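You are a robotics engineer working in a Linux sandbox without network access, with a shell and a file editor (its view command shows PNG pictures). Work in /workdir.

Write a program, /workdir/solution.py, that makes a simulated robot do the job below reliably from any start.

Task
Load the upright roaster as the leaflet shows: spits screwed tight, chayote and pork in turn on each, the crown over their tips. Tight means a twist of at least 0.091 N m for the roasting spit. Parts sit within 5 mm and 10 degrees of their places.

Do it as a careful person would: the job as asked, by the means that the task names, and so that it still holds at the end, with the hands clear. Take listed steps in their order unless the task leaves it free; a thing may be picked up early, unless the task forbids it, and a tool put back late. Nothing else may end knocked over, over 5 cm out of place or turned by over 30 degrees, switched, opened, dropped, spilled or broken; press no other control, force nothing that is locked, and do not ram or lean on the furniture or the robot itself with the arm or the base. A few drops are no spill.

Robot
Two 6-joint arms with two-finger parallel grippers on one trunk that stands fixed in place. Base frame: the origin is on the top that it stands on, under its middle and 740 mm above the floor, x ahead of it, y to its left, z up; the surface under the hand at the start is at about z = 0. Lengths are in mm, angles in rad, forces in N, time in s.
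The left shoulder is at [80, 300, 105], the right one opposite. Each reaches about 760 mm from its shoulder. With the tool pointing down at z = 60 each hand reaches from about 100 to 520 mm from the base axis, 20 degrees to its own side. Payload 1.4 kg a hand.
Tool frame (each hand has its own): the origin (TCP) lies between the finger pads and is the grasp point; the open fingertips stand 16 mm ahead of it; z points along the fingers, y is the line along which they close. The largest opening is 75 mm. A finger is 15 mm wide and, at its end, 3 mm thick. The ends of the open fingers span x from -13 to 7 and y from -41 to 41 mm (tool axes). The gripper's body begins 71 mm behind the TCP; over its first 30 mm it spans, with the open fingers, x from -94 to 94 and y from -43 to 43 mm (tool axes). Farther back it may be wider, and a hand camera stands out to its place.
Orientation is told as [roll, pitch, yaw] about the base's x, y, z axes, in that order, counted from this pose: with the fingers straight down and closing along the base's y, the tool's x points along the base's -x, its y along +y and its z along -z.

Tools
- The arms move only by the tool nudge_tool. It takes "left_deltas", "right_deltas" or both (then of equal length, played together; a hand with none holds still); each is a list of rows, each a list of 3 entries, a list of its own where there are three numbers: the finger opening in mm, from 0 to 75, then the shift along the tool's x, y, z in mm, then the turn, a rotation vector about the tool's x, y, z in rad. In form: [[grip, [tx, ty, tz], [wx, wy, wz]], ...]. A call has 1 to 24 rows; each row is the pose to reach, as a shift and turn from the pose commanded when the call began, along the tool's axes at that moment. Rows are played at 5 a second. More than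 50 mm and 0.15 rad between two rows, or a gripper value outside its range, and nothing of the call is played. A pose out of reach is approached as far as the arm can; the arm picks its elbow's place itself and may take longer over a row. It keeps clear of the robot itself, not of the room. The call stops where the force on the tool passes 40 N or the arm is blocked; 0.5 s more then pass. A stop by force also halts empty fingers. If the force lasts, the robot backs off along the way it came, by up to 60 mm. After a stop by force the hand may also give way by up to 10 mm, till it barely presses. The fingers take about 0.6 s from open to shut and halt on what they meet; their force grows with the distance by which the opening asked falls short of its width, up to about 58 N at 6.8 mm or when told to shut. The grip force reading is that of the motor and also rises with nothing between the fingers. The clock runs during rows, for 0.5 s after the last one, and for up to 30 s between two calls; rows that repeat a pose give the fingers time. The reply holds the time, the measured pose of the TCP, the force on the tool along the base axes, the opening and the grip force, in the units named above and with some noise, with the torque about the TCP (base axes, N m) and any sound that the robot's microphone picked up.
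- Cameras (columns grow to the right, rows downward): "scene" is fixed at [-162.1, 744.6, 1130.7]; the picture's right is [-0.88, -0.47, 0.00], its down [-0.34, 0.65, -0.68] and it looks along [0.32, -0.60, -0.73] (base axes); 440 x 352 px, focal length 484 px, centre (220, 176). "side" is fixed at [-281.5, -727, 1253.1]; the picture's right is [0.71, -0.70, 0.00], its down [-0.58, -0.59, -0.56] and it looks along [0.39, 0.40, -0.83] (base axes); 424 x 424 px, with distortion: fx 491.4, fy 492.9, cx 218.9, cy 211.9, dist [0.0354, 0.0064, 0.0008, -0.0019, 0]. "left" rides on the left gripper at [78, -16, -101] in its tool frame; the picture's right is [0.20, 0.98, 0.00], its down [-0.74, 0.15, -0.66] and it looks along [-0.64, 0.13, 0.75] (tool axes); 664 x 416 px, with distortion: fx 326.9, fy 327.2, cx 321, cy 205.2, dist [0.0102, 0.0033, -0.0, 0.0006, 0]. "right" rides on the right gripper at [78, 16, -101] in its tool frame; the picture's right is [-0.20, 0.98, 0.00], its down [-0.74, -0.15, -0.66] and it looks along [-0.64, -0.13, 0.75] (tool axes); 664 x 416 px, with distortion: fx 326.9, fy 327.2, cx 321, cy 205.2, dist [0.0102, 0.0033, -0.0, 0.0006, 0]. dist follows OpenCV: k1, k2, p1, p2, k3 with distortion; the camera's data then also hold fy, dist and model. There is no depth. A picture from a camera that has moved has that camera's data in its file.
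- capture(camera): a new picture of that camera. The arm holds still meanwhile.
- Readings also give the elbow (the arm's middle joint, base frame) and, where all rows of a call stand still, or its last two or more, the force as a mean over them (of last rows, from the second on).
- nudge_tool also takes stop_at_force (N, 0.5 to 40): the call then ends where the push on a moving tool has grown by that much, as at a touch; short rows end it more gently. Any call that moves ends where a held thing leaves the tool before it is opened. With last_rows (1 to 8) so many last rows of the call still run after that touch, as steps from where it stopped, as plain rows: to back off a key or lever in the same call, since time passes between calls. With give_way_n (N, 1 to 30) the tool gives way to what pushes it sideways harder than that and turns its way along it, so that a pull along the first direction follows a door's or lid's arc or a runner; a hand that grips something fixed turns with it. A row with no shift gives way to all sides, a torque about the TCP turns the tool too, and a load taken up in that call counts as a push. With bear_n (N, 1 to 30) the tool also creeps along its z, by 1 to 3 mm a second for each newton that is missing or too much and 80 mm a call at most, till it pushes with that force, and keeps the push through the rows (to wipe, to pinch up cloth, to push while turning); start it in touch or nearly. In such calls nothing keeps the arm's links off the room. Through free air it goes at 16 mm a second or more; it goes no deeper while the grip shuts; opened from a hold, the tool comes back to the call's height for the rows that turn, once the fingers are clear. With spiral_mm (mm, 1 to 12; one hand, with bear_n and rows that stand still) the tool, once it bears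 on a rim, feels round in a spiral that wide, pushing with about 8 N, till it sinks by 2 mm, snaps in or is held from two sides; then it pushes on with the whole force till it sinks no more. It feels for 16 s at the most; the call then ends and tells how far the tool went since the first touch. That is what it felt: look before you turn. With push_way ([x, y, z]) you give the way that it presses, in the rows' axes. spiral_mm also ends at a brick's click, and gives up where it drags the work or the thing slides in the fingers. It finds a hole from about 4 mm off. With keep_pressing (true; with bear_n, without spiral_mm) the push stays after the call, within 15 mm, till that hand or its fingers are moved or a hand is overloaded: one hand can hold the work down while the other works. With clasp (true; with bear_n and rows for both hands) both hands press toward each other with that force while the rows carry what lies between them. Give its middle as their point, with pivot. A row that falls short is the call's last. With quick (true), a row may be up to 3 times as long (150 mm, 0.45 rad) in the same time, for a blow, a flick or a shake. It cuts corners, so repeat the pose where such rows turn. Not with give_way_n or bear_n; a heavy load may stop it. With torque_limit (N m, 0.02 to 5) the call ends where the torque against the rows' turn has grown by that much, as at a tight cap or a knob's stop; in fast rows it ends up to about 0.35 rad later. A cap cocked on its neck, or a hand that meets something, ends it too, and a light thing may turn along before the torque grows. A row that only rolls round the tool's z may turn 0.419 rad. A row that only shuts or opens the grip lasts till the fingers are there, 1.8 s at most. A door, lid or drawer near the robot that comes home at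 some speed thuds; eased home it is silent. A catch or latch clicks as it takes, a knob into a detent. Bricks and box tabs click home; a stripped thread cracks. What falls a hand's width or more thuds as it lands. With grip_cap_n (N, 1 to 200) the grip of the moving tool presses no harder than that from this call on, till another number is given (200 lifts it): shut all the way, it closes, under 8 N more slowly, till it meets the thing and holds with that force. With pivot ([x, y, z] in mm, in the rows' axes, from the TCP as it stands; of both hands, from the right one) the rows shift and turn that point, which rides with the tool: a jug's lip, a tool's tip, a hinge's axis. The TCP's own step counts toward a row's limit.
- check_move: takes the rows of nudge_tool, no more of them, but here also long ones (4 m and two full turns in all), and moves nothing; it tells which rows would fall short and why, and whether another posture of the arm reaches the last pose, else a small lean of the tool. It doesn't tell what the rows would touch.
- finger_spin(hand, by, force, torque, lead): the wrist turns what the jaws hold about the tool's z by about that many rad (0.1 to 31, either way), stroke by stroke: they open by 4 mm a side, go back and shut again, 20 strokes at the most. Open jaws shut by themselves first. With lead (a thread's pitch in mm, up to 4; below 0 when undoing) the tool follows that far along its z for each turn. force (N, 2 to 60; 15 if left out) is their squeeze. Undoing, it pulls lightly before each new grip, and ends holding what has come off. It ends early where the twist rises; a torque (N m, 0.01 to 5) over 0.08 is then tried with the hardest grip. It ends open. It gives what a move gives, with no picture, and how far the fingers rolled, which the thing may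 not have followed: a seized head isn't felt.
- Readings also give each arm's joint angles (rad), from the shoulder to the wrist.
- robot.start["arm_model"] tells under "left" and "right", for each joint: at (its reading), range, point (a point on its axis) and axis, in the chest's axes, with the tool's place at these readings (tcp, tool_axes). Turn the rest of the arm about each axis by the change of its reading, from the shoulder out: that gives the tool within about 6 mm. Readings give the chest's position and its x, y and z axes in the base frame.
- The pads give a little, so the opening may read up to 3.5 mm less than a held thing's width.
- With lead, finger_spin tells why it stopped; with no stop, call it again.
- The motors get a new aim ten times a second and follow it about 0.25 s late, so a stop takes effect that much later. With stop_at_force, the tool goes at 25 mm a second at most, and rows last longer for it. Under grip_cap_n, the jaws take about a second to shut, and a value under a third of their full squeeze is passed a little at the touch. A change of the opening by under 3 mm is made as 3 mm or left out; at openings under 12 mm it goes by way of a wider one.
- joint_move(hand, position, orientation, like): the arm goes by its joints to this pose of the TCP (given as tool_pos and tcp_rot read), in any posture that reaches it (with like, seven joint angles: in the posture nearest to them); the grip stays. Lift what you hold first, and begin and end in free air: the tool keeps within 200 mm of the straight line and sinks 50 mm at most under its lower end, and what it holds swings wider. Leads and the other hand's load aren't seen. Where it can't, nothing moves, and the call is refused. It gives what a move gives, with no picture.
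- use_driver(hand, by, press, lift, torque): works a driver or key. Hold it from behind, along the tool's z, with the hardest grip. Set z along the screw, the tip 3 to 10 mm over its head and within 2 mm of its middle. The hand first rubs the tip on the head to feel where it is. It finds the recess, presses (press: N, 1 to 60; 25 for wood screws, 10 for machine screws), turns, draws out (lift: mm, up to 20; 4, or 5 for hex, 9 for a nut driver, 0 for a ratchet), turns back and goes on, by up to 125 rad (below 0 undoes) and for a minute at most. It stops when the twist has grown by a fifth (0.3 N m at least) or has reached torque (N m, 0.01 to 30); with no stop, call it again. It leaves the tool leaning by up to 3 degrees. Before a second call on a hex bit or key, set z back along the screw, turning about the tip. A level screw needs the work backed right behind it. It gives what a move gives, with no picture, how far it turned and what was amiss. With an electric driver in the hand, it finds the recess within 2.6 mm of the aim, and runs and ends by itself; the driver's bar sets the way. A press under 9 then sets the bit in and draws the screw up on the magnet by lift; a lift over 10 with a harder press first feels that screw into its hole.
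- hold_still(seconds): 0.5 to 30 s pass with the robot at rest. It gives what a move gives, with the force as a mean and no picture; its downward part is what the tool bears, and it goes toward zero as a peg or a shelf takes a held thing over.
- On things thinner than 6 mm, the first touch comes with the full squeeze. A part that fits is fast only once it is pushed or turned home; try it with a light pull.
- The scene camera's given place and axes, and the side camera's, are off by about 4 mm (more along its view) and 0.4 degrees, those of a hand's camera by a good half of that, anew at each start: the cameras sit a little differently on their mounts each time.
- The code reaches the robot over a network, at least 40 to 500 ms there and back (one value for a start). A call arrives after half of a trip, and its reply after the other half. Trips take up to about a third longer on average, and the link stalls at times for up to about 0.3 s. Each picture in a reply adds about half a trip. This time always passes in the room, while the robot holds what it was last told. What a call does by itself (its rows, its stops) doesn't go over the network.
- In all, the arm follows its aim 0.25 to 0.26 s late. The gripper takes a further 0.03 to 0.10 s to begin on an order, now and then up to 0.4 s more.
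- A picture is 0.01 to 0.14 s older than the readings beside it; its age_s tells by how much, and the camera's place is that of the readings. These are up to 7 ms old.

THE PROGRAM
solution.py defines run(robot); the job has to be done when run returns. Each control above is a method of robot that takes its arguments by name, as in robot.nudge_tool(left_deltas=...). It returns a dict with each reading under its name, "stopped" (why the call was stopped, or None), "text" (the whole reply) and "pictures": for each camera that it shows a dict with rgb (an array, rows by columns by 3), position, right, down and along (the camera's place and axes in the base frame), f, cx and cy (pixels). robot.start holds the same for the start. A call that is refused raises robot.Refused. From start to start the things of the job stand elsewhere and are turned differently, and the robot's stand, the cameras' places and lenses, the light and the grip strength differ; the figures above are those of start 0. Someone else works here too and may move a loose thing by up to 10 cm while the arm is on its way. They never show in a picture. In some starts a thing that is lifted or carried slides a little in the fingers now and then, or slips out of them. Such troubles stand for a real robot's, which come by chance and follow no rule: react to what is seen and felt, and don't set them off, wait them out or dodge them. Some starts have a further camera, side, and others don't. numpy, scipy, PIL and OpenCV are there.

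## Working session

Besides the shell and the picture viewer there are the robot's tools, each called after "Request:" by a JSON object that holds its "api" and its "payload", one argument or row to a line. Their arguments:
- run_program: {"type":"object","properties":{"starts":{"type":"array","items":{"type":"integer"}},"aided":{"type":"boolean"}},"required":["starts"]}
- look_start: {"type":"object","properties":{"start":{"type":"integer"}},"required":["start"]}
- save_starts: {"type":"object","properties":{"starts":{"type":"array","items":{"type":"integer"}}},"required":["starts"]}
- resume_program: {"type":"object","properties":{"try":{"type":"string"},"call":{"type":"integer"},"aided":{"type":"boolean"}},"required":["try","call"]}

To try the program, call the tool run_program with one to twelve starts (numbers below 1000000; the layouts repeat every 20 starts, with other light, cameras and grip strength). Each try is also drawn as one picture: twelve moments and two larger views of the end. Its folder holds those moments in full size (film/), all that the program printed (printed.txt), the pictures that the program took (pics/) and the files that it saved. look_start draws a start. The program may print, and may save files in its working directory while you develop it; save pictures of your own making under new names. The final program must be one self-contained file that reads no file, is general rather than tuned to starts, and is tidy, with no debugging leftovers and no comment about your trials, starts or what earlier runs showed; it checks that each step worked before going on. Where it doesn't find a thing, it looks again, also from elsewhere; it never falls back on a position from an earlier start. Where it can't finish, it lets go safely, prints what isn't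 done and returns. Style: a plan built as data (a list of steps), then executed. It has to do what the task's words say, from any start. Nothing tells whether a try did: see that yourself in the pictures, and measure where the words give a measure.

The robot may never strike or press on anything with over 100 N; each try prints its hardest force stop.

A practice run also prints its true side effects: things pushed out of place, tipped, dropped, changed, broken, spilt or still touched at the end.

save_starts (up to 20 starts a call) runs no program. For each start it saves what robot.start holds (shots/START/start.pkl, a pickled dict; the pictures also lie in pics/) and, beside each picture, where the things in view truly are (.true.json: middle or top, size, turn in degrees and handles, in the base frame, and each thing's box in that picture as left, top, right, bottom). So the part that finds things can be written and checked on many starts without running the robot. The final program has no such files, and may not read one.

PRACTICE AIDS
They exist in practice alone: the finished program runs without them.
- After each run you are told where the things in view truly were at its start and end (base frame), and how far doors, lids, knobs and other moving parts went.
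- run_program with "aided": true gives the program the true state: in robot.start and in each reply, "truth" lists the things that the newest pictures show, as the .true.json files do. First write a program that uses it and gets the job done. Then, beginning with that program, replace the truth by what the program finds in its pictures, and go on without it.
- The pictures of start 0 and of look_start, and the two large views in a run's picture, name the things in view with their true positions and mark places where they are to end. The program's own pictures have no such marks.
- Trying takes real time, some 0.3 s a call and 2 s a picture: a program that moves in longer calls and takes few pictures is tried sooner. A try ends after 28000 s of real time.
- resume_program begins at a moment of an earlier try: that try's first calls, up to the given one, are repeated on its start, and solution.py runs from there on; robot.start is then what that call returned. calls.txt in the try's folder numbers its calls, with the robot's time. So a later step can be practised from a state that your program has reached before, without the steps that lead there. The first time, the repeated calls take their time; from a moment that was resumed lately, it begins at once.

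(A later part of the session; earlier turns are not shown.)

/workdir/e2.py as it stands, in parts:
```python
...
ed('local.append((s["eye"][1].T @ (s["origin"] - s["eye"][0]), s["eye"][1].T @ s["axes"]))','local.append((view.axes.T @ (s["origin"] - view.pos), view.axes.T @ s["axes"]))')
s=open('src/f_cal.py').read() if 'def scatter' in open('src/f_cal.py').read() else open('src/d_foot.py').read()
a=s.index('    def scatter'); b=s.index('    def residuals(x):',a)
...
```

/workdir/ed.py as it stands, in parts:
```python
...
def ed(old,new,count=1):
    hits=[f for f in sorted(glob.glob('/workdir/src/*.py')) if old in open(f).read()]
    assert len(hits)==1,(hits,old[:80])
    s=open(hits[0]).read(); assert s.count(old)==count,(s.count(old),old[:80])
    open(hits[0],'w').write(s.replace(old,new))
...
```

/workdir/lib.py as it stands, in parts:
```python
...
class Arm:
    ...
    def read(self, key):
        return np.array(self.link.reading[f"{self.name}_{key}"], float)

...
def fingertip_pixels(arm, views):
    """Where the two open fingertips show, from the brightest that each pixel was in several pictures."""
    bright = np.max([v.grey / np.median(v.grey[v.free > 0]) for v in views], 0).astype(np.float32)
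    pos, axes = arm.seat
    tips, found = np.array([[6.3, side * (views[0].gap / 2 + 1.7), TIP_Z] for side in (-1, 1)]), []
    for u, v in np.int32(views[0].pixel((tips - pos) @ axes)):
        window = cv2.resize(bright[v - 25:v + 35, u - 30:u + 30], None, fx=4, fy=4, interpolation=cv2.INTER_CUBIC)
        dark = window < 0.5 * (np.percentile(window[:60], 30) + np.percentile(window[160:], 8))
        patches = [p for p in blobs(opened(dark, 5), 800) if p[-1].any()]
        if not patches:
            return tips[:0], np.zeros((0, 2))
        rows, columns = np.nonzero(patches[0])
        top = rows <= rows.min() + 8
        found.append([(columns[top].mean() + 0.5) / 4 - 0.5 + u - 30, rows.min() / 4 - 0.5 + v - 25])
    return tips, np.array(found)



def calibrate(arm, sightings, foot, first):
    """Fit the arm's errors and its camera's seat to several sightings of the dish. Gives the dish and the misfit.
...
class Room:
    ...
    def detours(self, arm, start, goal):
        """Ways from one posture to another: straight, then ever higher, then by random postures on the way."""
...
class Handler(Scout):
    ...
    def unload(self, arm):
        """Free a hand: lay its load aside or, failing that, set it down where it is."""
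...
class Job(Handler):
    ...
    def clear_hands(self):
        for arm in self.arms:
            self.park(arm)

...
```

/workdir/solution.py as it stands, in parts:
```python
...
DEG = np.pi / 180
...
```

```bash
cd /workdir; sed -n 1701,2268p solution.py
```

```text
        for view in views:
            arm.place(view)
            view.shed()
        return views

    def survey(self, arm):
        """Photograph this arm's half of the table."""
        foot = self.room.roaster.pos
        cells = grid([90, foot[1] - 525], [580, foot[1] + 526], BOARD_Z, 25).reshape(-1, 3)
        behind = (cells[:, 0] > foot[0] + 150) & (np.abs(cells[:, 1] - foot[1]) < 170)
        cells = cells[(cells[:, 1] * arm.side > -30) & (apart(cells, foot) > 90) & (apart(cells, arm.chain.base) > 75) & ~behind]
        return self.look_from(arm, covering(self.room, self.use(arm), cells, 13, next(self.seed)))

    def take_bearings(self):
        """Find the roaster, calibrate both arms on it, and map the table."""
        self.room.ground, self.room.things, views = None, [], []
        for arm in self.arms:
            arm.rest()
        self.room.roaster = Roaster(self.spot_foot())
        for i, arm in enumerate(self.by_distance(self.room.roaster.pos)):
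            views += self.calibrate(arm, i == 0)
            views += self.survey(arm)
        roaster = self.room.roaster
        reaches = np.min([apart(roaster.at(roaster.STUDS), arm.chain.base) for arm in self.arms], 0)
        roaster.axes = roaster.axes @ rot(np.argmax(reaches) * 120 * DEG * Z)
        self.room.ground = Ground(roaster, views)
        self.restock(views, roaster.pos, 620)

    def restock(self, views, place, radius):
        """Replace what is known of the things round a place by what new pictures show."""
        room = self.room
        stacks = room.roaster.balls()[len(Roaster.BALLS):]
        cells = grid(np.maximum(place - radius - 60, [0, -900, 0]), np.minimum(place + radius + 60, [640, 900, 0]), 20)
        room.things = [thing for thing in room.things if apart(thing.middle, place) > radius]
        found = take_stock([view.without(stacks) for view in views], cells, room.ground, self.counts, room.things + [room.roaster])
        room.things += [thing for thing in found if apart(thing.middle, place) < radius + 15]

    def look_over(self, place, radius):
        """Pictures of the surroundings of a place."""
        cells = grid(place - radius, place + radius, BOARD_Z, 20).reshape(-1, 3)
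        free = between(balls(cells, 20.0)[:, None], self.room.posts) > 0
        cells = cells[(apart(cells, place) < radius) & free & ~self.room.ground.barred(cells)]
        views = []
        for arm in self.by_distance(place):
            if len(views) < 3 and len(cells):
                views += self.look_from(self.use(arm), covering(self.room, arm, cells, 5, next(self.seed), 3))
        return views

    def look_round(self, place, radius=130.0):
        """Look afresh at the things round a place."""
        if views := self.look_over(place, radius):
            self.restock(views, place, radius)

    def loose(self, kind):
        """The things of a kind that are still to be put on; looks over the whole table when none is known."""
        if not any(type(thing) is kind for thing in self.room.things):
            self.restock([view for arm in self.arms for view in self.survey(arm)], self.room.roaster.pos, 620)
        things = [thing for thing in self.room.things if type(thing) is kind]
        if not things:
            raise Trouble(f"no {kind.name} is to be seen")
        return things

    def sight(self, thing, view, play):
        """Correct a thing's pose by a picture."""
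        found = fit(thing, [view], freedoms(*play))
        if found.share < thing.LEAST:
            raise Missing(f"the {thing.name} is not where it was")
        thing.adopt(found)

    def examine(self, arm, thing, p, axes):
        """Correct a thing's pose by a picture from near a tool pose or, failing that, from higher up."""
        arm.opening = OPEN
        with contextlib.suppress(Missing):
            return self.sight(thing, self.peek(self.use(arm), p, axes, thing.bounds()), thing.play)
        return self.sight(thing, self.peek(arm, p + 45 * Z, axes, thing.bounds()), thing.play)

    def sight_held(self, arm, view, play=None):
        """Correct how a thing sits in the hand by a picture."""
        p, axes = view.tool
        thing = arm.held.carried_by(p, axes)
        frame = orthonormal(np.column_stack([np.cross(axes[:, 1], thing.axes[:, 2]), axes[:, 1], thing.axes[:, 2]]))
        found = fit(thing, [view], freedoms(*(play or thing.PLAY_IN_HAND), frame), about=p + axes @ PAD)
        if found.share < thing.LEAST:
            raise Trouble(f"the {thing.name} doesn't sit in the hand as it should")
        arm.held = found.seen_from(p, axes)
        return found


# ---------------------------------------------------------------- moving things
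DETOUR, DEAR = 7.0, 100.0
cost_of = operator.itemgetter(0)


def cheapest(costs):
    if not np.isfinite(costs.min()):
        raise NoWay("no grip is within reach")
    return np.unravel_index(np.argmin(costs), costs.shape)


class Handler(Scout):
    """Picks things up, sets fallen ones right and lays things down."""

    site = None  # where the hand is at work

    def pick_costs(self, arm, thing, held=None):
        """For each grip and turn, how awkward it is to take a thing from where it rests, or to leave it there."""
        return self.room.costs(arm, *thing.holds(held), (0, thing.LIFT if held is None else 25), thing.OPENING, [thing])

    def hold_costs(self, arm, thing, later):
        """For each grip and turn, the whole cost of taking a thing, given what it costs later on."""
        return self.pick_costs(arm, thing) + later + thing.GRIPS[2][:, None] + thing.doubt

    def allows(self, arm, p, axes):
        """Whether the robot's guard admits a tool pose with a little to spare; if not, the like of it is shunned."""
        q = arm.chain.solve(p + 4 * unit(arm.chain.base - p) - 4 * Z, axes)[0]
        if not (admitted := arm.admits(q)):
            arm.shunned.append(q)
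        return admitted

    def admitted(self, arm, costs, p, axes):
        """The cheapest of some tool poses that the guard allows."""
        for _ in range(20):
            choice = cheapest(costs)
            if self.allows(arm, p[choice], axes[choice]):
                return choice
            costs[choice] = np.inf
        raise NoWay("every grip is too close to the robot")

    def take_hold(self, arm, thing, later):
        """Look at a thing, and shut the fingers on it. Gives the grip and turn."""
        self.site = thing.middle
        p, axes = (a[cheapest(self.hold_costs(arm, thing, later))] for a in thing.holds())
        self.examine(arm, thing, p + thing.LIFT * Z, axes)
        choice = self.admitted(arm, self.hold_costs(arm, thing, later) + 4 * norm(rotvec(axes.T @ thing.holds()[1])), *thing.holds())
        p, axes = (a[choice] for a in thing.holds())
        arm.opening = thing.OPENING
        self.room.go(arm, p + thing.LIFT * Z, axes)
        arm.settle(p + thing.LIFT * Z, axes, PAD, 1.5)
        feel = isinstance(thing, Round) and thing.tilt == 0
        high = arm.lower(p, axes, 5.0, 8.0 if feel else 0.0, 6.0)
        if high is not None:
            if high > 9:
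                raise Trouble(f"the fingers met something above the {thing.name}")
            if feel:
                thing.pos[2] = (arm.pose()[0] + np.concatenate(fingers(arm.gap)) @ axes.T)[:, 2].min() - thing.BOTTOM
            arm.line(arm.pose()[0] + 1.5 * Z)
        self.grasp(arm, thing)
        return choice

    def grasp(self, arm, thing):
        """Shut the fingers on a thing; that brings its axis midway between the pads."""
        gap, held = arm.grip(0, thing.SQUEEZE), thing.seen_from(*arm.pose())
        if abs(gap - held.width) > 3.5:
            raise Trouble(f"the fingers didn't shut on the {thing.name}")
        held.pos[1] -= held.at((PAD - held.pos) @ held.axes[:, 2] * Z)[1]
        arm.held = held
        self.room.things = [other for other in self.room.things if other is not thing]

    def let_go(self, arm):
        """Open the fingers and draw them up; gives the thing where it was left."""
        thing = arm.held.righted().carried_by(*arm.pose())
        arm.held = None
        arm.grip(thing.OPENING)
        arm.lift(thing.LIFT)
        return thing

    def spots(self, thing, arms):
        """The thing at rest on free level places, those first that suit some arms best."""
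        ground, reach = self.room.ground, apart(thing.BALLS, 0 * Z).max() + 9
        places = grid([150, ground.middle - 450], [480, ground.middle + 450], 0, 20).reshape(-1, 3)
        places[:, 2] = ground.height(places)
        level = (np.abs(ground.off_boards(places)) > reach + 3) & (apart(places, ground.foot.pos) > FOOT_R + reach + 10)
        places = places[level & (between(balls(places + 10 * Z, reach)[:, None], self.room.clutter([thing])) > 18)]
        effort = sum(((apart(places, arm.chain.base) - 320) / 80) ** 2 for arm in arms) + apart(places, thing.pos) / 60 / len(arms) ** 2
        for i in peaks(places, np.exp(-effort / 10), 30, 30):
            for yaw in (0, 40, 80)[:3 if thing.TURNS == 3 else 1]:
                yield thing.moved(places[i] - thing.BOTTOM * Z, rot(yaw * DEG * Z))

    def lay_down(self, arm, spot):
        """Leave the held thing at a spot."""
        choice = cheapest(self.pick_costs(arm, spot, arm.held.righted()))
        p, axes = (a[choice] for a in spot.holds(arm.held.righted()))
        self.room.go(arm, p + 25 * Z, axes)
        self.site = spot.pos
        with contextlib.suppress(Trouble):
            self.sight_held(arm, self.look(arm))
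        p, axes = (a[choice] for a in spot.holds(arm.held.righted()))
        arm.settle(p + 25 * Z, axes, arm.held.pos, 2.0)
        if (arm.lower(p, axes, 8.0, 2.0 if isinstance(spot, Round) else 12.0, 6.0) or 0) > 15:
            raise Trouble(f"something is in the {spot.name}'s way")
        spot.pos[:2] = self.let_go(arm).pos[:2]
        self.room.things.append(spot)

    def best_spot(self, arm, thing, held, onward):
        """Where an arm best leaves a thing that it holds so, and what that costs; dear if no arm can take it on from there."""
        offers = [(np.inf, None)]
        for rank, spot in enumerate(self.beds(thing, arm) if held.unwieldy else self.spots(thing, [arm, *onward][:2])):
            cost = self.pick_costs(arm, spot, held.righted()).min() + rank / 4
            if cost < min(offers, key=cost_of)[0]:
                sequels = self.pinch_offers([spot], True) if held.unwieldy else self.hold_offers([spot], onward)
                offers.append((cost + min([DEAR] + [offer[0] for offer in sequels]) * bool(onward), spot))
            if len(offers) > 4 and min(offers, key=cost_of)[0] < DEAR:
                break
        return min(offers, key=cost_of)

    def put_aside(self, arm, onward):
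        """Lay the held thing down; where it can be, at a spot from which some arm can take it on."""
        _, spot = self.best_spot(arm, arm.held.carried_by(*arm.pose()), arm.held, onward)
        if spot is None:
            raise Trouble(f"there is no free place for the {arm.held.name}")
        self.lay_down(arm, spot)

    def unload(self, arm):
        """Free a hand: lay its load aside or, failing that, set it down where it is."""
        try:
            arm.lift(20)
            self.put_aside(arm, {})
        except Trouble:
            if arm.held is not None:
                arm.line(at_height(arm.pose()[0], TIP_Z), step=4.0, stop_at_force=4)
                self.room.things.append(self.let_go(arm))

    def hold_offers(self, things, onward):
        """Costs with the arm and thing that can be had for them, given what each grip costs each arm later on; cheapest first."""
        offers = [(self.hold_costs(arm, thing, later).min(), arm, thing, later) for arm, later in onward.items() for thing in things]
        return sorted((offer for offer in offers if np.isfinite(offer[0])), key=cost_of)

    def bring_closer(self, things, onward, direct):
        """Move one of some things to where an arm can take it on, if that is cheaper than the direct way. Tells whether it was."""
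        for cost, arm, thing, _ in self.hold_offers(things, dict.fromkeys(self.arms, DETOUR)) if direct > DETOUR else ():
            for spot in self.spots(thing, [arm, next(iter(onward))]) if cost < direct else ():
                later = self.pick_costs(arm, spot).min(1, keepdims=True)
                if self.hold_costs(arm, thing, later + DETOUR).min() < direct and self.hold_offers([spot], onward):
                    self.take_hold(arm, thing, later)
                    arm.lift(thing.LIFT)
                    self.put_aside(arm, onward)
                    return True
        return False

    def pinch_offers(self, things, to_right):
        """Costs with the arm, fallen thing and pinch that can be had for them, cheapest first; to set it right, or only to move it."""
        offers = []
        for thing, arm in itertools.product(things, self.arms):
            costs = thing.pinch_costs(to_right) + thing.doubt
            if len(chosen := np.nonzero(np.isfinite(costs))[0]):
                costs[chosen] += self.room.costs(arm, *thing.pinches(chosen), (0, 30), thing.PINCH_OPENING, [thing])
            offers += [(costs[i], arm, thing, i) for i in np.argsort(costs)[:12] if np.isfinite(costs[i])]
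        return sorted(offers, key=cost_of)

    def take_fallen(self, arm, thing, pinch):
        """Look at a fallen thing, bring the fingertips down beside it (to the ground, where that is near) and shut them."""
        self.site = thing.middle
        p, axes = thing.pinches(pinch)
        self.examine(arm, thing, p + 40 * Z, axes)
        p, axes = thing.pinches(pinch)
        arm.opening = thing.PINCH_OPENING
        self.room.go(arm, p + 30 * Z, axes)
        arm.settle(p + 30 * Z, axes, PINCH)
        high = arm.lower(p, axes, 8.0, 5.0)
        if high is not None:
            if high > 12:
                raise Trouble(f"the fingers met something above the {thing.name}")
            arm.line(arm.pose()[0] + 0.5 * Z)
        self.grasp(arm, thing)

    def beds(self, thing, arm):
        """A lying spit, or a round on its edge, at free level places; those first that suit an arm best."""
        if isinstance(thing, Round):
            turns = rot(np.outer(np.arange(8) * 45 * DEG, Z)) @ rot(90 * DEG * Y)
            return (thing.moved(spot.pos + (ROUND_R + spot.BOTTOM) * Z, axes) for spot in self.spots(thing, [arm]) for axes in turns)
        ground = self.room.ground
        nuts = grid([190, ground.middle - 450], [420, ground.middle + 450], 0, 25).reshape(-1, 3)
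        pos, axes = ground.laid_spits(np.repeat(nuts, 12, 0), np.tile(np.arange(12) * 30 * DEG, len(nuts)))
        points = pos[:, None] + np.arange(-10, 131, 20)[:, None] * axes[:, None, :, 2]
        effort = ((apart(points[:, [1, 5]], arm.chain.base) - 300) ** 2).sum(1)
        effort[(np.abs(np.sign(ground.off_boards(points)).sum(1)) < 8) | (apart(points, ground.foot.pos).min(1) < FOOT_R + 30)] = np.inf
        clutter = self.room.clutter([thing])
        beds = (thing.moved(pos[i], axes[i]) for i in np.argsort(effort) if np.isfinite(effort[i]) and between(balls(points[i], 26), clutter) > 0)
        return itertools.islice(beds, 60)

    def set_right(self, things, onward):
        """Stand a spit on its nut or lay a round flat; failing that, move one to where this can be done. Tells whether there was a way."""
        for _, arm, thing, pinch in sorted(self.pinch_offers(things, True) + self.pinch_offers(things, False), key=cost_of)[::2]:
            p, axes = thing.pinches(pinch)
            if self.allows(arm, p, axes) and self.best_spot(arm, thing, thing.seen_from(p, axes), onward)[0] < DEAR:
                self.take_fallen(arm, thing, pinch)
                arm.lift(40)
                self.put_aside(arm, onward)
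                return True
        return False


# ---------------------------------------------------------------- loading the roaster
NUT_HOVER = 13.0
NUT_SEARCH = (0, 0), (-1.7, 0), (1.7, 0), (-0.8, 1.5), (-0.8, -1.5), (0.8, 1.5), (0.8, -1.5), (-3.2, 0), (3.2, 0)


class Job(Handler):
    """The steps of the job."""

    def heights(self, goal):
        """How far above its place a part hovers, and from how far above it may be let go."""
        if isinstance(goal, Spit):
            return STUD_H + NUT_HOVER, 0.0
        return FLOOR_Z + SPIT_L + goal.HOVER - goal.pos[2] - goal.BOTTOM, max(85 - goal.pos[2], 4)

    def fit_costs(self, arm, goal, held=None):
        """For each grip and turn, how awkward it is to put a part in its place."""
        return self.room.costs(arm, *goal.holds(held), self.heights(goal), goal.WIDTH + 12)

    def fetch(self, kind, k):
        """Get a part into a hand that can put it in its place; first of all one that has strayed into the dish."""
        roaster = self.room.roaster
        onward = {arm: self.fit_costs(arm, roaster.place(kind, k)).min(1, keepdims=True) for arm in self.arms}
        onward = dict(sorted([item for item in onward.items() if np.isfinite(item[1].min())], key=lambda item: item[1].min()))
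        if not onward:
            raise Trouble(f"no hand reaches the {kind.name}'s place")
        for _ in range(8):
            for arm in self.arms:
                if arm.held is not None:
                    self.unload(arm)
            things = self.loose(kind)
            things = [thing for thing in things if apart(thing.middle, roaster.pos) < FOOT_R] or things
            upright = [thing for thing in things if thing.upright]
            cost, arm, thing, later = (self.hold_offers(upright, onward) or [(np.inf, None, None, None)])[0]
            try:
                if self.bring_closer(upright, onward, cost):
                    continue
                if thing is not None:
                    self.take_hold(arm, thing, later)
                    arm.lift(25)
                    return arm
                if not self.set_right([thing for thing in things if thing not in upright], onward):
                    raise Trouble(f"no hand can fetch a {kind.name}")
            except NoWay:
                self.worker.shunned.append(self.worker.q)
        raise Trouble(f"no {kind.name} could be brought within reach")

    def over_place(self, arm, k, turn, rise=0.0):
        """The tool pose that has the held part at a height above its place."""
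        p, axes = (a[0, turn] for a in self.room.roaster.place(type(arm.held), k).holds(arm.held))
        return p + rise * Z, axes

    def line_up(self, arm, k, turn, hover, play=None):
        """Measure the held part and the roaster in one picture."""
        roaster = self.room.roaster
        tops = roaster.at(roaster.STUDS) + (STUD_H if isinstance(arm.held, Spit) else SPIT_L) * Z
        points = np.concatenate([circle(top - drop * Z, 4, n=4) for top in (tops if k == MIDDLE else [tops[k]]) for drop in (0, 10)])
        view = self.peek(arm, *self.over_place(arm, k, turn, hover), points)
        self.site = roaster.pos
        held = self.sight_held(arm, view, play)
        self.sight(roaster, view.without(held.balls() + [0, 0, 0, 2]), ((3, 3, 0), (0, 0, 1.5)))

    def best_turn(self, arm, k):
        return cheapest(self.fit_costs(arm, self.room.roaster.place(type(arm.held), k), arm.held))[1]

    def gauge_nut(self, arm, k, turn):
        """Touch the stud's top with the underside of the nut, to tell how far down that is held. Tells whether it touched."""
        self.line_up(arm, k, turn, STUD_H + NUT_HOVER, ((1.5, 0.5, 6), (1, 2, 0)))
        p, axes = self.over_place(arm, k, turn, STUD_H)
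        p = p + 8.5 * axes[:, 1] * np.sign((arm.pose()[0] - p) @ axes[:, 1])
        arm.settle(p + NUT_HOVER * Z, axes, arm.held.pos, 1.5)
        high = arm.lower(p, axes, 10.0, 8.0)
        if high is not None:
            arm.held.pos = arm.held.at(-high * Z)
        arm.lift(8)
        return high is not None

    def find_stud(self, arm, k, turn):
        """Lower the nut where the stud is seen and then close by, till it sinks onto it. Tells whether it did."""
        self.line_up(arm, k, turn, STUD_H + 6, ((1.5, 0.5, 0), (1, 2, 0)))
        aim, axes = self.over_place(arm, k, turn)
        for shift in NUT_SEARCH:
            p = aim + (axes[:, :2] @ shift) * [1, 1, 0]
            arm.settle(p + (STUD_H + 4) * Z, axes, arm.held.pos, 0.6)
            if (arm.lower(p, axes, 20.0, 1.0) or 0) < 6:
                return True
            arm.lift(4)
        return False

    def set_spit(self, k):
        """Set a spit's nut on its stud."""
        arm = self.fetch(Spit, k)
        turn = self.best_turn(arm, k)
        for _ in range(4):
            if self.gauge_nut(arm, k, turn) and self.find_stud(arm, k, turn):
                return self.mount(arm, k)
        raise Trouble("the nut doesn't go on its stud")

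    def mount(self, arm, k):
        """Leave the held part on the roaster."""
        kind, arm.held = type(arm.held), None
        arm.grip(kind.WIDTH + 14)
        self.room.roaster.stacks[k].append(kind)
        self.counts[kind] -= 1
        self.withdraw(arm)

    def write_off(self, k):
        """Take the last part on a stud for not being there."""
        self.counts[self.room.roaster.stacks[k].pop()] += 1

    def rests_in_place(self, arm, goal):
        """Whether some picture shows a part in its place."""
        p, axes = arm.pose()
        for back, rise in ((0, 0), (25, 15), (-15, 35)):
            view = self.peek(arm, p + back * axes[:, 0] * [1, 1, 0] + rise * Z, axes, circle(goal.at(goal.TOP * Z), 15, n=8))
            found = fit(goal, [view], freedoms(*goal.PLAY_IN_PLACE))
            if found.share > goal.LEAST and norm(found.pos - goal.pos) < 9 and found.has_its_colour(view):
                return True
        return False

    def withdraw(self, arm):
        """Draw the open fingers up over the tips."""
        arm.lift(FLOOR_Z + SPIT_L + TIP_Z + 10 - arm.pose()[0][2])

    def stroke_room(self, arm, part):
        """For each grip and turn, how many more turns the hand can pass through clockwise, and counter-clockwise."""
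        free = np.isfinite(self.room.costs(arm, *part.holds(), (0,), part.OPENING)) & (arm.chain.solve(*part.holds())[1] > 0.035)
        return [np.cumprod([np.roll(free, way * i, 1) for i in range(1, 19)], 0).sum(0) for way in (1, -1)]

    def wind(self, part, degrees, pace, **options):
        """Turn a spit on its stud clockwise by one of its parts, stroke by stroke. Tells whether a stop on torque ended it."""
        rooms = {arm: self.stroke_room(arm, part) for arm in self.arms}
        offers = self.hold_offers([part], {arm: np.where(ahead >= 2, degrees / 20 / np.clip(ahead + behind, 1, 18), np.inf)
                                           for arm, (ahead, behind) in rooms.items()})
        if not offers:
            raise Trouble(f"no hand has room to turn the {part.name}")
        _, arm, _, later = offers[0]
        choice = self.take_hold(arm, part, later)
        held, arm.held = part.seen_from(*(a[choice] for a in part.holds())), None
        now, low, high = 0, -10 * rooms[arm][0][choice], 10 * rooms[arm][1][choice]

        def sweep(first, last, step, **options):
            angles = np.linspace(first, last, 2 + int(abs(last - first) / step))[1:]
            turns = part.axes @ rot(np.outer(angles * DEG, Z)) @ held.axes.T
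            return arm.trace(part.pos - turns @ held.pos, turns, **options)

        while True:
            stopped = sweep(now, max(low, now - max(degrees, 20)), pace, **options)
            degrees -= now - low
            arm.grip(part.OPENING - 4)
            if stopped or degrees <= 0:
                break
            now = min(high, low + degrees + 10)
            sweep(low, now, STROKE_PACE)
            if abs(arm.grip(0) - part.WIDTH) > 3.5:
                raise Trouble(f"the {part.name} is no longer between the fingers")
        self.withdraw(arm)
        return stopped

    def screw_tight(self, k):
        """Run a spit down its thread by the rod, which then slips in the fingers, and tighten it by the nut."""
        roaster = self.room.roaster
        if not roaster.stacks[k]:
            self.set_spit(k)
        try:
            for degrees in (1300, 720):
                self.wind(Spit(roaster.at(roaster.STUDS[k]) + Z, roaster.axes), degrees, STROKE_PACE)
                if self.wind(Nut(roaster.at(roaster.STUDS[k]), roaster.axes), 80, 1.2, torque_limit=TWIST):
                    return
        except Missing:
            self.write_off(k)
            raise
        raise Trouble("the spit doesn't get tight")

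    def thread(self, arm, k):
        """Bring the held part's hole over the tip, and lead it down as far as the hand has room."""
        kind, turn = type(arm.held), self.best_turn(arm, k)
        hover, _ = self.heights(self.room.roaster.place(kind, k))
        caught = hover - kind.HOVER - 14
        for nudge in (0, 0, 2.5, -2.5):
            self.line_up(arm, k, turn, hover)
            p, axes = self.over_place(arm, k, turn, caught)
            p = p + nudge * unit(axes[:, 0] * [1, 1, 0])
            arm.settle(p + (hover - caught) * Z, axes, arm.held.pos, 4.0)
            arm.settle(p + 20 * Z, axes, arm.held.pos)
            before = arm.held.pos
            if arm.lower(p, axes, 20.0, 0.0, 5.0) is None:
                self.sight_held(arm, self.look(arm))
                if norm(arm.held.pos - before) < 4:
                    break
            arm.lift(hover - caught)
        else:
            raise Trouble(f"the {kind.name} doesn't go over the tip")
        rises = np.arange(caught, 1.5, -1.0)
        p, axes = self.over_place(arm, k, turn)
        clear = self.room.gaps(arm, arm.posture(p + np.outer(rises, Z), axes, arm.q), kind.WIDTH + 12, NOTHING, (), None)[:, 0] > 4
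        arm.line(p + rises[max(np.cumprod(clear).sum() - 1, 0)] * Z, axes, step=5.0, stop_at_force=6)

    def slip_on(self, kind, k):
        """Put a round on a spit, or the crown on all three. One that slips from the fingers right over its place may yet land there."""
        arm = self.fetch(kind, k)
        try:
            self.thread(arm, k)
        except Slipped:
            if apart(arm.held.carried_by(*arm.pose()).pos, self.room.roaster.place(kind, k).pos) > 25:
                raise
        goal, self.site = self.room.roaster.place(kind, k), self.room.roaster.pos
        self.mount(arm, k)
        if not self.rests_in_place(arm, goal):
            self.write_off(k)
            raise Trouble(f"the {kind.name} isn't in its place")

    def clear_hands(self):
        for arm in self.arms:
            self.park(arm)

    def recover(self):
        """After a failed step: put down what is held, and look afresh at where the hand was at work."""
        arm, site, self.site = self.worker, self.site, None
        if site is None:
            return
        arm.shunned.append(arm.q)
        if arm.loaded:
            self.unload(arm)
        else:
            site = site if arm.held is None else arm.pose()[0]
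            arm.held = None
            arm.grip(min(max(arm.gap + 10, arm.opening), OPEN))
            arm.lift(40)
        self.site = None
        if apart(site, self.room.roaster.pos) < FOOT_R:
            self.follow_roaster()
        self.look_round(at_height(site, 0))

    def move_on(self):
        """Forget the troubles of a step that is done."""
        self.site = None
        for arm in self.arms:
            arm.shunned.clear()


PLAN = [
    ("find the roaster and its parts", Job.take_bearings, ()),
    *[step for k in range(3) for step in ((f"set spit {k + 1} on its stud", Job.set_spit, (k,)),
                                          (f"screw spit {k + 1} tight", Job.screw_tight, (k,)))],
    *[(f"put a {kind.name} on spit {k + 1} (layer {layer + 1})", Job.slip_on, (kind, k))
      for layer, kind in enumerate((Chayote, Pork, Chayote, Pork)) for k in range(3)],
    ("put the crown over the tips", Job.slip_on, (Crown, MIDDLE)),
    ("take the hands clear", Job.clear_hands, ()),
]
TRIES = 8
MISHAPS = Trouble, ArithmeticError, LookupError, ValueError


def carry_out(job, title, step, arguments):
    """Do one step of the plan, with fresh tries after a trouble. Tells whether it worked."""
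    for _ in range(TRIES):
        try:
            step(job, *arguments)
            job.move_on()
            return True
        except MISHAPS as trouble:
            print(f"{title}: {trouble}")
        with contextlib.suppress(*MISHAPS):
            job.recover()
    return False


def run(robot):
    job = Job(robot)
    for i, step in enumerate(PLAN):
        if not carry_out(job, *step):
            with contextlib.suppress(*MISHAPS):
                job.clear_hands()
            print("Not done:", "; ".join(title for title, _, _ in PLAN[i:]))
            return
    print("The roaster is loaded.")
```

```bash
cd /workdir; cat build.py; cat ed.py; grep -n "for between in" -A 14 src/e_room.py; grep -n "def clear_hands" -B2 -A6 src/g_job.py; grep -n "for _ in range(8):" -A5 src/g_job.py; python3 -m pyflakes solution.py 2>&1 | head; sed -n '/def gaps/,/links = np.concatenate/p' solution.py
```

```text
import glob,sys
src=''.join(open(f).read() for f in sorted(glob.glob('/workdir/src/*.py'))).rstrip()+'\n'
open('/workdir/lib.py','w').write(src)
if 'final' in sys.argv: open('/workdir/solution.py','w').write(src)
"""ed(file, old, new)"""
import glob
def ed(old,new,count=1):
    hits=[f for f in sorted(glob.glob('/workdir/src/*.py')) if old in open(f).read()]
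    assert len(hits)==1,(hits,old[:80])
    s=open(hits[0]).read(); assert s.count(old)==count,(s.count(old),old[:80])
    open(hits[0],'w').write(s.replace(old,new))
def method(name,new,indent=4):
    """replace a whole def"""
    import re
    pad=' '*indent; pat=re.compile(r'^%sdef %s\(.*?(?=^%s(?:def |@)|^\S|\Z)'%(pad,name,pad) if indent else r'^def %s\(.*?(?=^\S|\Z)'%name,re.S|re.M)
    hits=[(f,m) for f in sorted(glob.glob('/workdir/src/*.py')) for m in [list(pat.finditer(open(f).read()))] if m]
    assert len(hits)==1 and len(hits[0][1])==1,(name,hits)
    f,(m,)=hits[0]; s=open(f).read(); old=m.group(0); tail=old[len(old.rstrip('\n')):]
    open(f,'w').write(s[:m.start()]+(new.strip('\n')+tail if new.strip() else tail[2:])+s[m.end():])
114:        for between in self.detours(arm, start, goal) if arm.admits(goal) else ():
115-            way = [start, *between, goal]
116-            path = np.concatenate([np.linspace(a, b, 2 + int(np.abs(b - a).max() / 0.025)) for a, b in zip(way, way[1:])])
117-            p = arm.chain.pose(path)[0]
118-            gone = np.cumsum(norm(np.diff(p, axis=0, prepend=p[:1])))
119-            wanted = np.minimum(margin, np.minimum(ends[0] + 0.1 * gone, ends[1] + 0.1 * (gone[-1] - gone)))
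120-            spare = np.min(self.clearance(arm, path, floor=TRAVEL_Z) - wanted)
121-            if spare > most and arm.passes(path):
122-                best, most = [*between, goal], spare
123-            if most >= 0:
124-                break
125-        if best is None:
126-            arm.shunned.append(goal)
127-            raise NoWay(f"no clear way for the {arm.name} hand")
128-        return best
612-            raise Trouble(f"the {kind.name} isn't in its place")
613-
614:    def clear_hands(self):
615-        for arm in self.arms:
616-            self.park(arm)
617-
618-    def recover(self):
619-        """After a failed step: put down what is held, and look afresh at where the hand was at work."""
620-        arm, site, self.site = self.worker, self.site, None
428:        for _ in range(8):
429-            for arm in self.arms:
430-                if arm.held is not None:
431-                    self.unload(arm)
432-            things = self.loose(kind)
433-            things = [thing for thing in things if apart(thing.middle, roaster.pos) < FOOT_R] or things
python3.13: No module named pyflakes
    def gaps(self, arm, q, gap, load, but, floor):
        """For each posture, the least distance of the hand and its load from the room, and of the arm from the robot itself.

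        With no floor given, the hand is at work: the other arm is parked, the ground's true shape counts,
        and the fingertips and the load may touch it.
        """
        p, axes, joint_axes, joints = arm.chain.links(np.atleast_2d(q))
        hulls, points = hand_shape(round(gap), arm.side)
        corners = p[:, None] + points @ np.swapaxes(axes, 1, 2)
        ground = self.ground.height(corners, 2.0) - 8 * np.clip(points[:, 2] / TIP_Z, 0, 1) if floor is None else floor
        motor = joints[:, 4, None] + 55 * joint_axes[:, 4, None] * [[-1], [1]]
        held = p[:, None] + load[:, :3] @ np.swapaxes(axes, 1, 2)
        above = np.inf if floor is None else held[..., 2] - floor
        least = np.full((len(p), 2), 50.0)
        least[:, 0] = np.hstack([least, corners[..., 2] - ground, self.off_leaflet(corners), self.off_leaflet(motor) - 45,
                                 np.minimum(above, self.off_leaflet(held)) - load[:, 3]]).min(1)
        other, clutter = self.other(arm), self.clutter([arm, *but])
        other = np.concatenate([other.body(other.parked if floor is None else other.q), other.post]) + [0, 0, 0, ARMS_APART]
        links = np.concatenate([arm.body(np.atleast_2d(q), hand=False), balls(joints[:, 4], 46.0)[:, None]], 1)
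```

```bash
cd /workdir; python3 - <<'E'
from ed import ed
ed("for between in self.detours(arm, start, goal)","for via in self.detours(arm, start, goal)")
ed("way = [start, *between, goal]","way = [start, *via, goal]")
ed("best, most = [*between, goal], spare","best, most = [*via, goal], spare")
ed("""        for _ in range(8):
            for arm in self.arms:
                if arm.held is not None:
                    self.unload(arm)
""","""        for _ in range(8):
            self.empty_hands()
""")
ed("""    def hold_offers(self, things, onward):""","""    def empty_hands(self):
        for arm in self.arms:
            if arm.held is not None:
                self.unload(arm)

    def hold_offers(self, things, onward):""")
ed("""    def clear_hands(self):
        for arm in self.arms:""","""    def clear_hands(self):
        self.empty_hands()
        for arm in self.arms:""")
ed("np.array(found)\n\n\n\ndef calibrate","np.array(found)\n\n\ndef calibrate") if "np.array(found)\n\n\n\ndef calibrate" in open('src/d_foot.py').read() else print('elsewhere')
E
cat > build.py <<'E'
import glob,sys,re
src='\n\n\n'.join(open(f).read().strip('\n') for f in sorted(glob.glob('/workdir/src/*.py')))+'\n'
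src=re.sub(r'\n{4,}','\n\n\n',src)
open('/workdir/lib.py','w').write(src)
if 'final' in sys.argv: open('/workdir/solution.py','w').write(src)
E
python3 build.py final; diff final_v1.py solution.py
python3 - <<'E'
import ast,re,collections
s=open('/workdir/solution.py').read(); t=ast.parse(s)
names=collections.Counter(re.findall(r'[A-Za-z_]\w*',s))
defs=set()
for n in ast.walk(t):
    if isinstance(n,(ast.FunctionDef,ast.ClassDef)): defs.add(n.name)
    elif isinstance(n,ast.Name) and isinstance(n.ctx,ast.Store): defs.add(n.id)
    elif isinstance(n,ast.Attribute) and isinstance(n.ctx,ast.Store): defs.add(n.attr)
    elif isinstance(n,ast.alias): defs.add(n.asname or n.name)
print('once:',[d for d in defs if names[d]<2])
# locals/params never read
for f in ast.walk(t):
    if isinstance(f,ast.FunctionDef):
        st={n.id for n in ast.walk(f) if isinstance(n,ast.Name) and isinstance(n.ctx,ast.Store)}|{a.arg for a in f.args.args}
        ld={n.id for n in ast.walk(f) if isinstance(n,ast.Name) and isinstance(n.ctx,ast.Load)}
        u=st-ld-{'_','self'}
        if u: print(f.name,u)
print(max(map(len,s.splitlines())), [w for w in ('open(','truth','pickle','import os','imwrite','imread') if w in s])
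E
```

```text
760d759
< 
1211a1211,1212
> 
> 
1376a1378,1379
> 
> 
1490,1491c1493,1494
<         for between in self.detours(arm, start, goal) if arm.admits(goal) else ():
<             way = [start, *between, goal]
---
>         for via in self.detours(arm, start, goal) if arm.admits(goal) else ():
>             way = [start, *via, goal]
1498c1501
<                 best, most = [*between, goal], spare
---
>                 best, most = [*via, goal], spare
1922a1926,1930
>     def empty_hands(self):
>         for arm in self.arms:
>             if arm.held is not None:
>                 self.unload(arm)
> 
2019,2021c2027
<             for arm in self.arms:
<                 if arm.held is not None:
<                     self.unload(arm)
---
>             self.empty_hands()
2204a2211
>         self.empty_hands()
once: ['LENGTH']
has_its_colour {'view'}
edges {'eye'}
146 []
```

```bash
cd /workdir; python3 - <<'E'
from ed import ed
ed("LEAN, HALF, LENGTH = 30 * DEG, 210.0, 295.0","LEAN, HALF = 30 * DEG, 210.0")
E
python3 build.py final; python3 -c "import solution; print(len(solution.PLAN))"; cp solution.py final_v2.py; df -h /workdir | tail -1; free -g | head -2
```

```text
21
/dev/vda        252G   11G   71G  14% /
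               total        used        free      shared  buff/cache   available
Mem:               3           0           3           0           0           3
```

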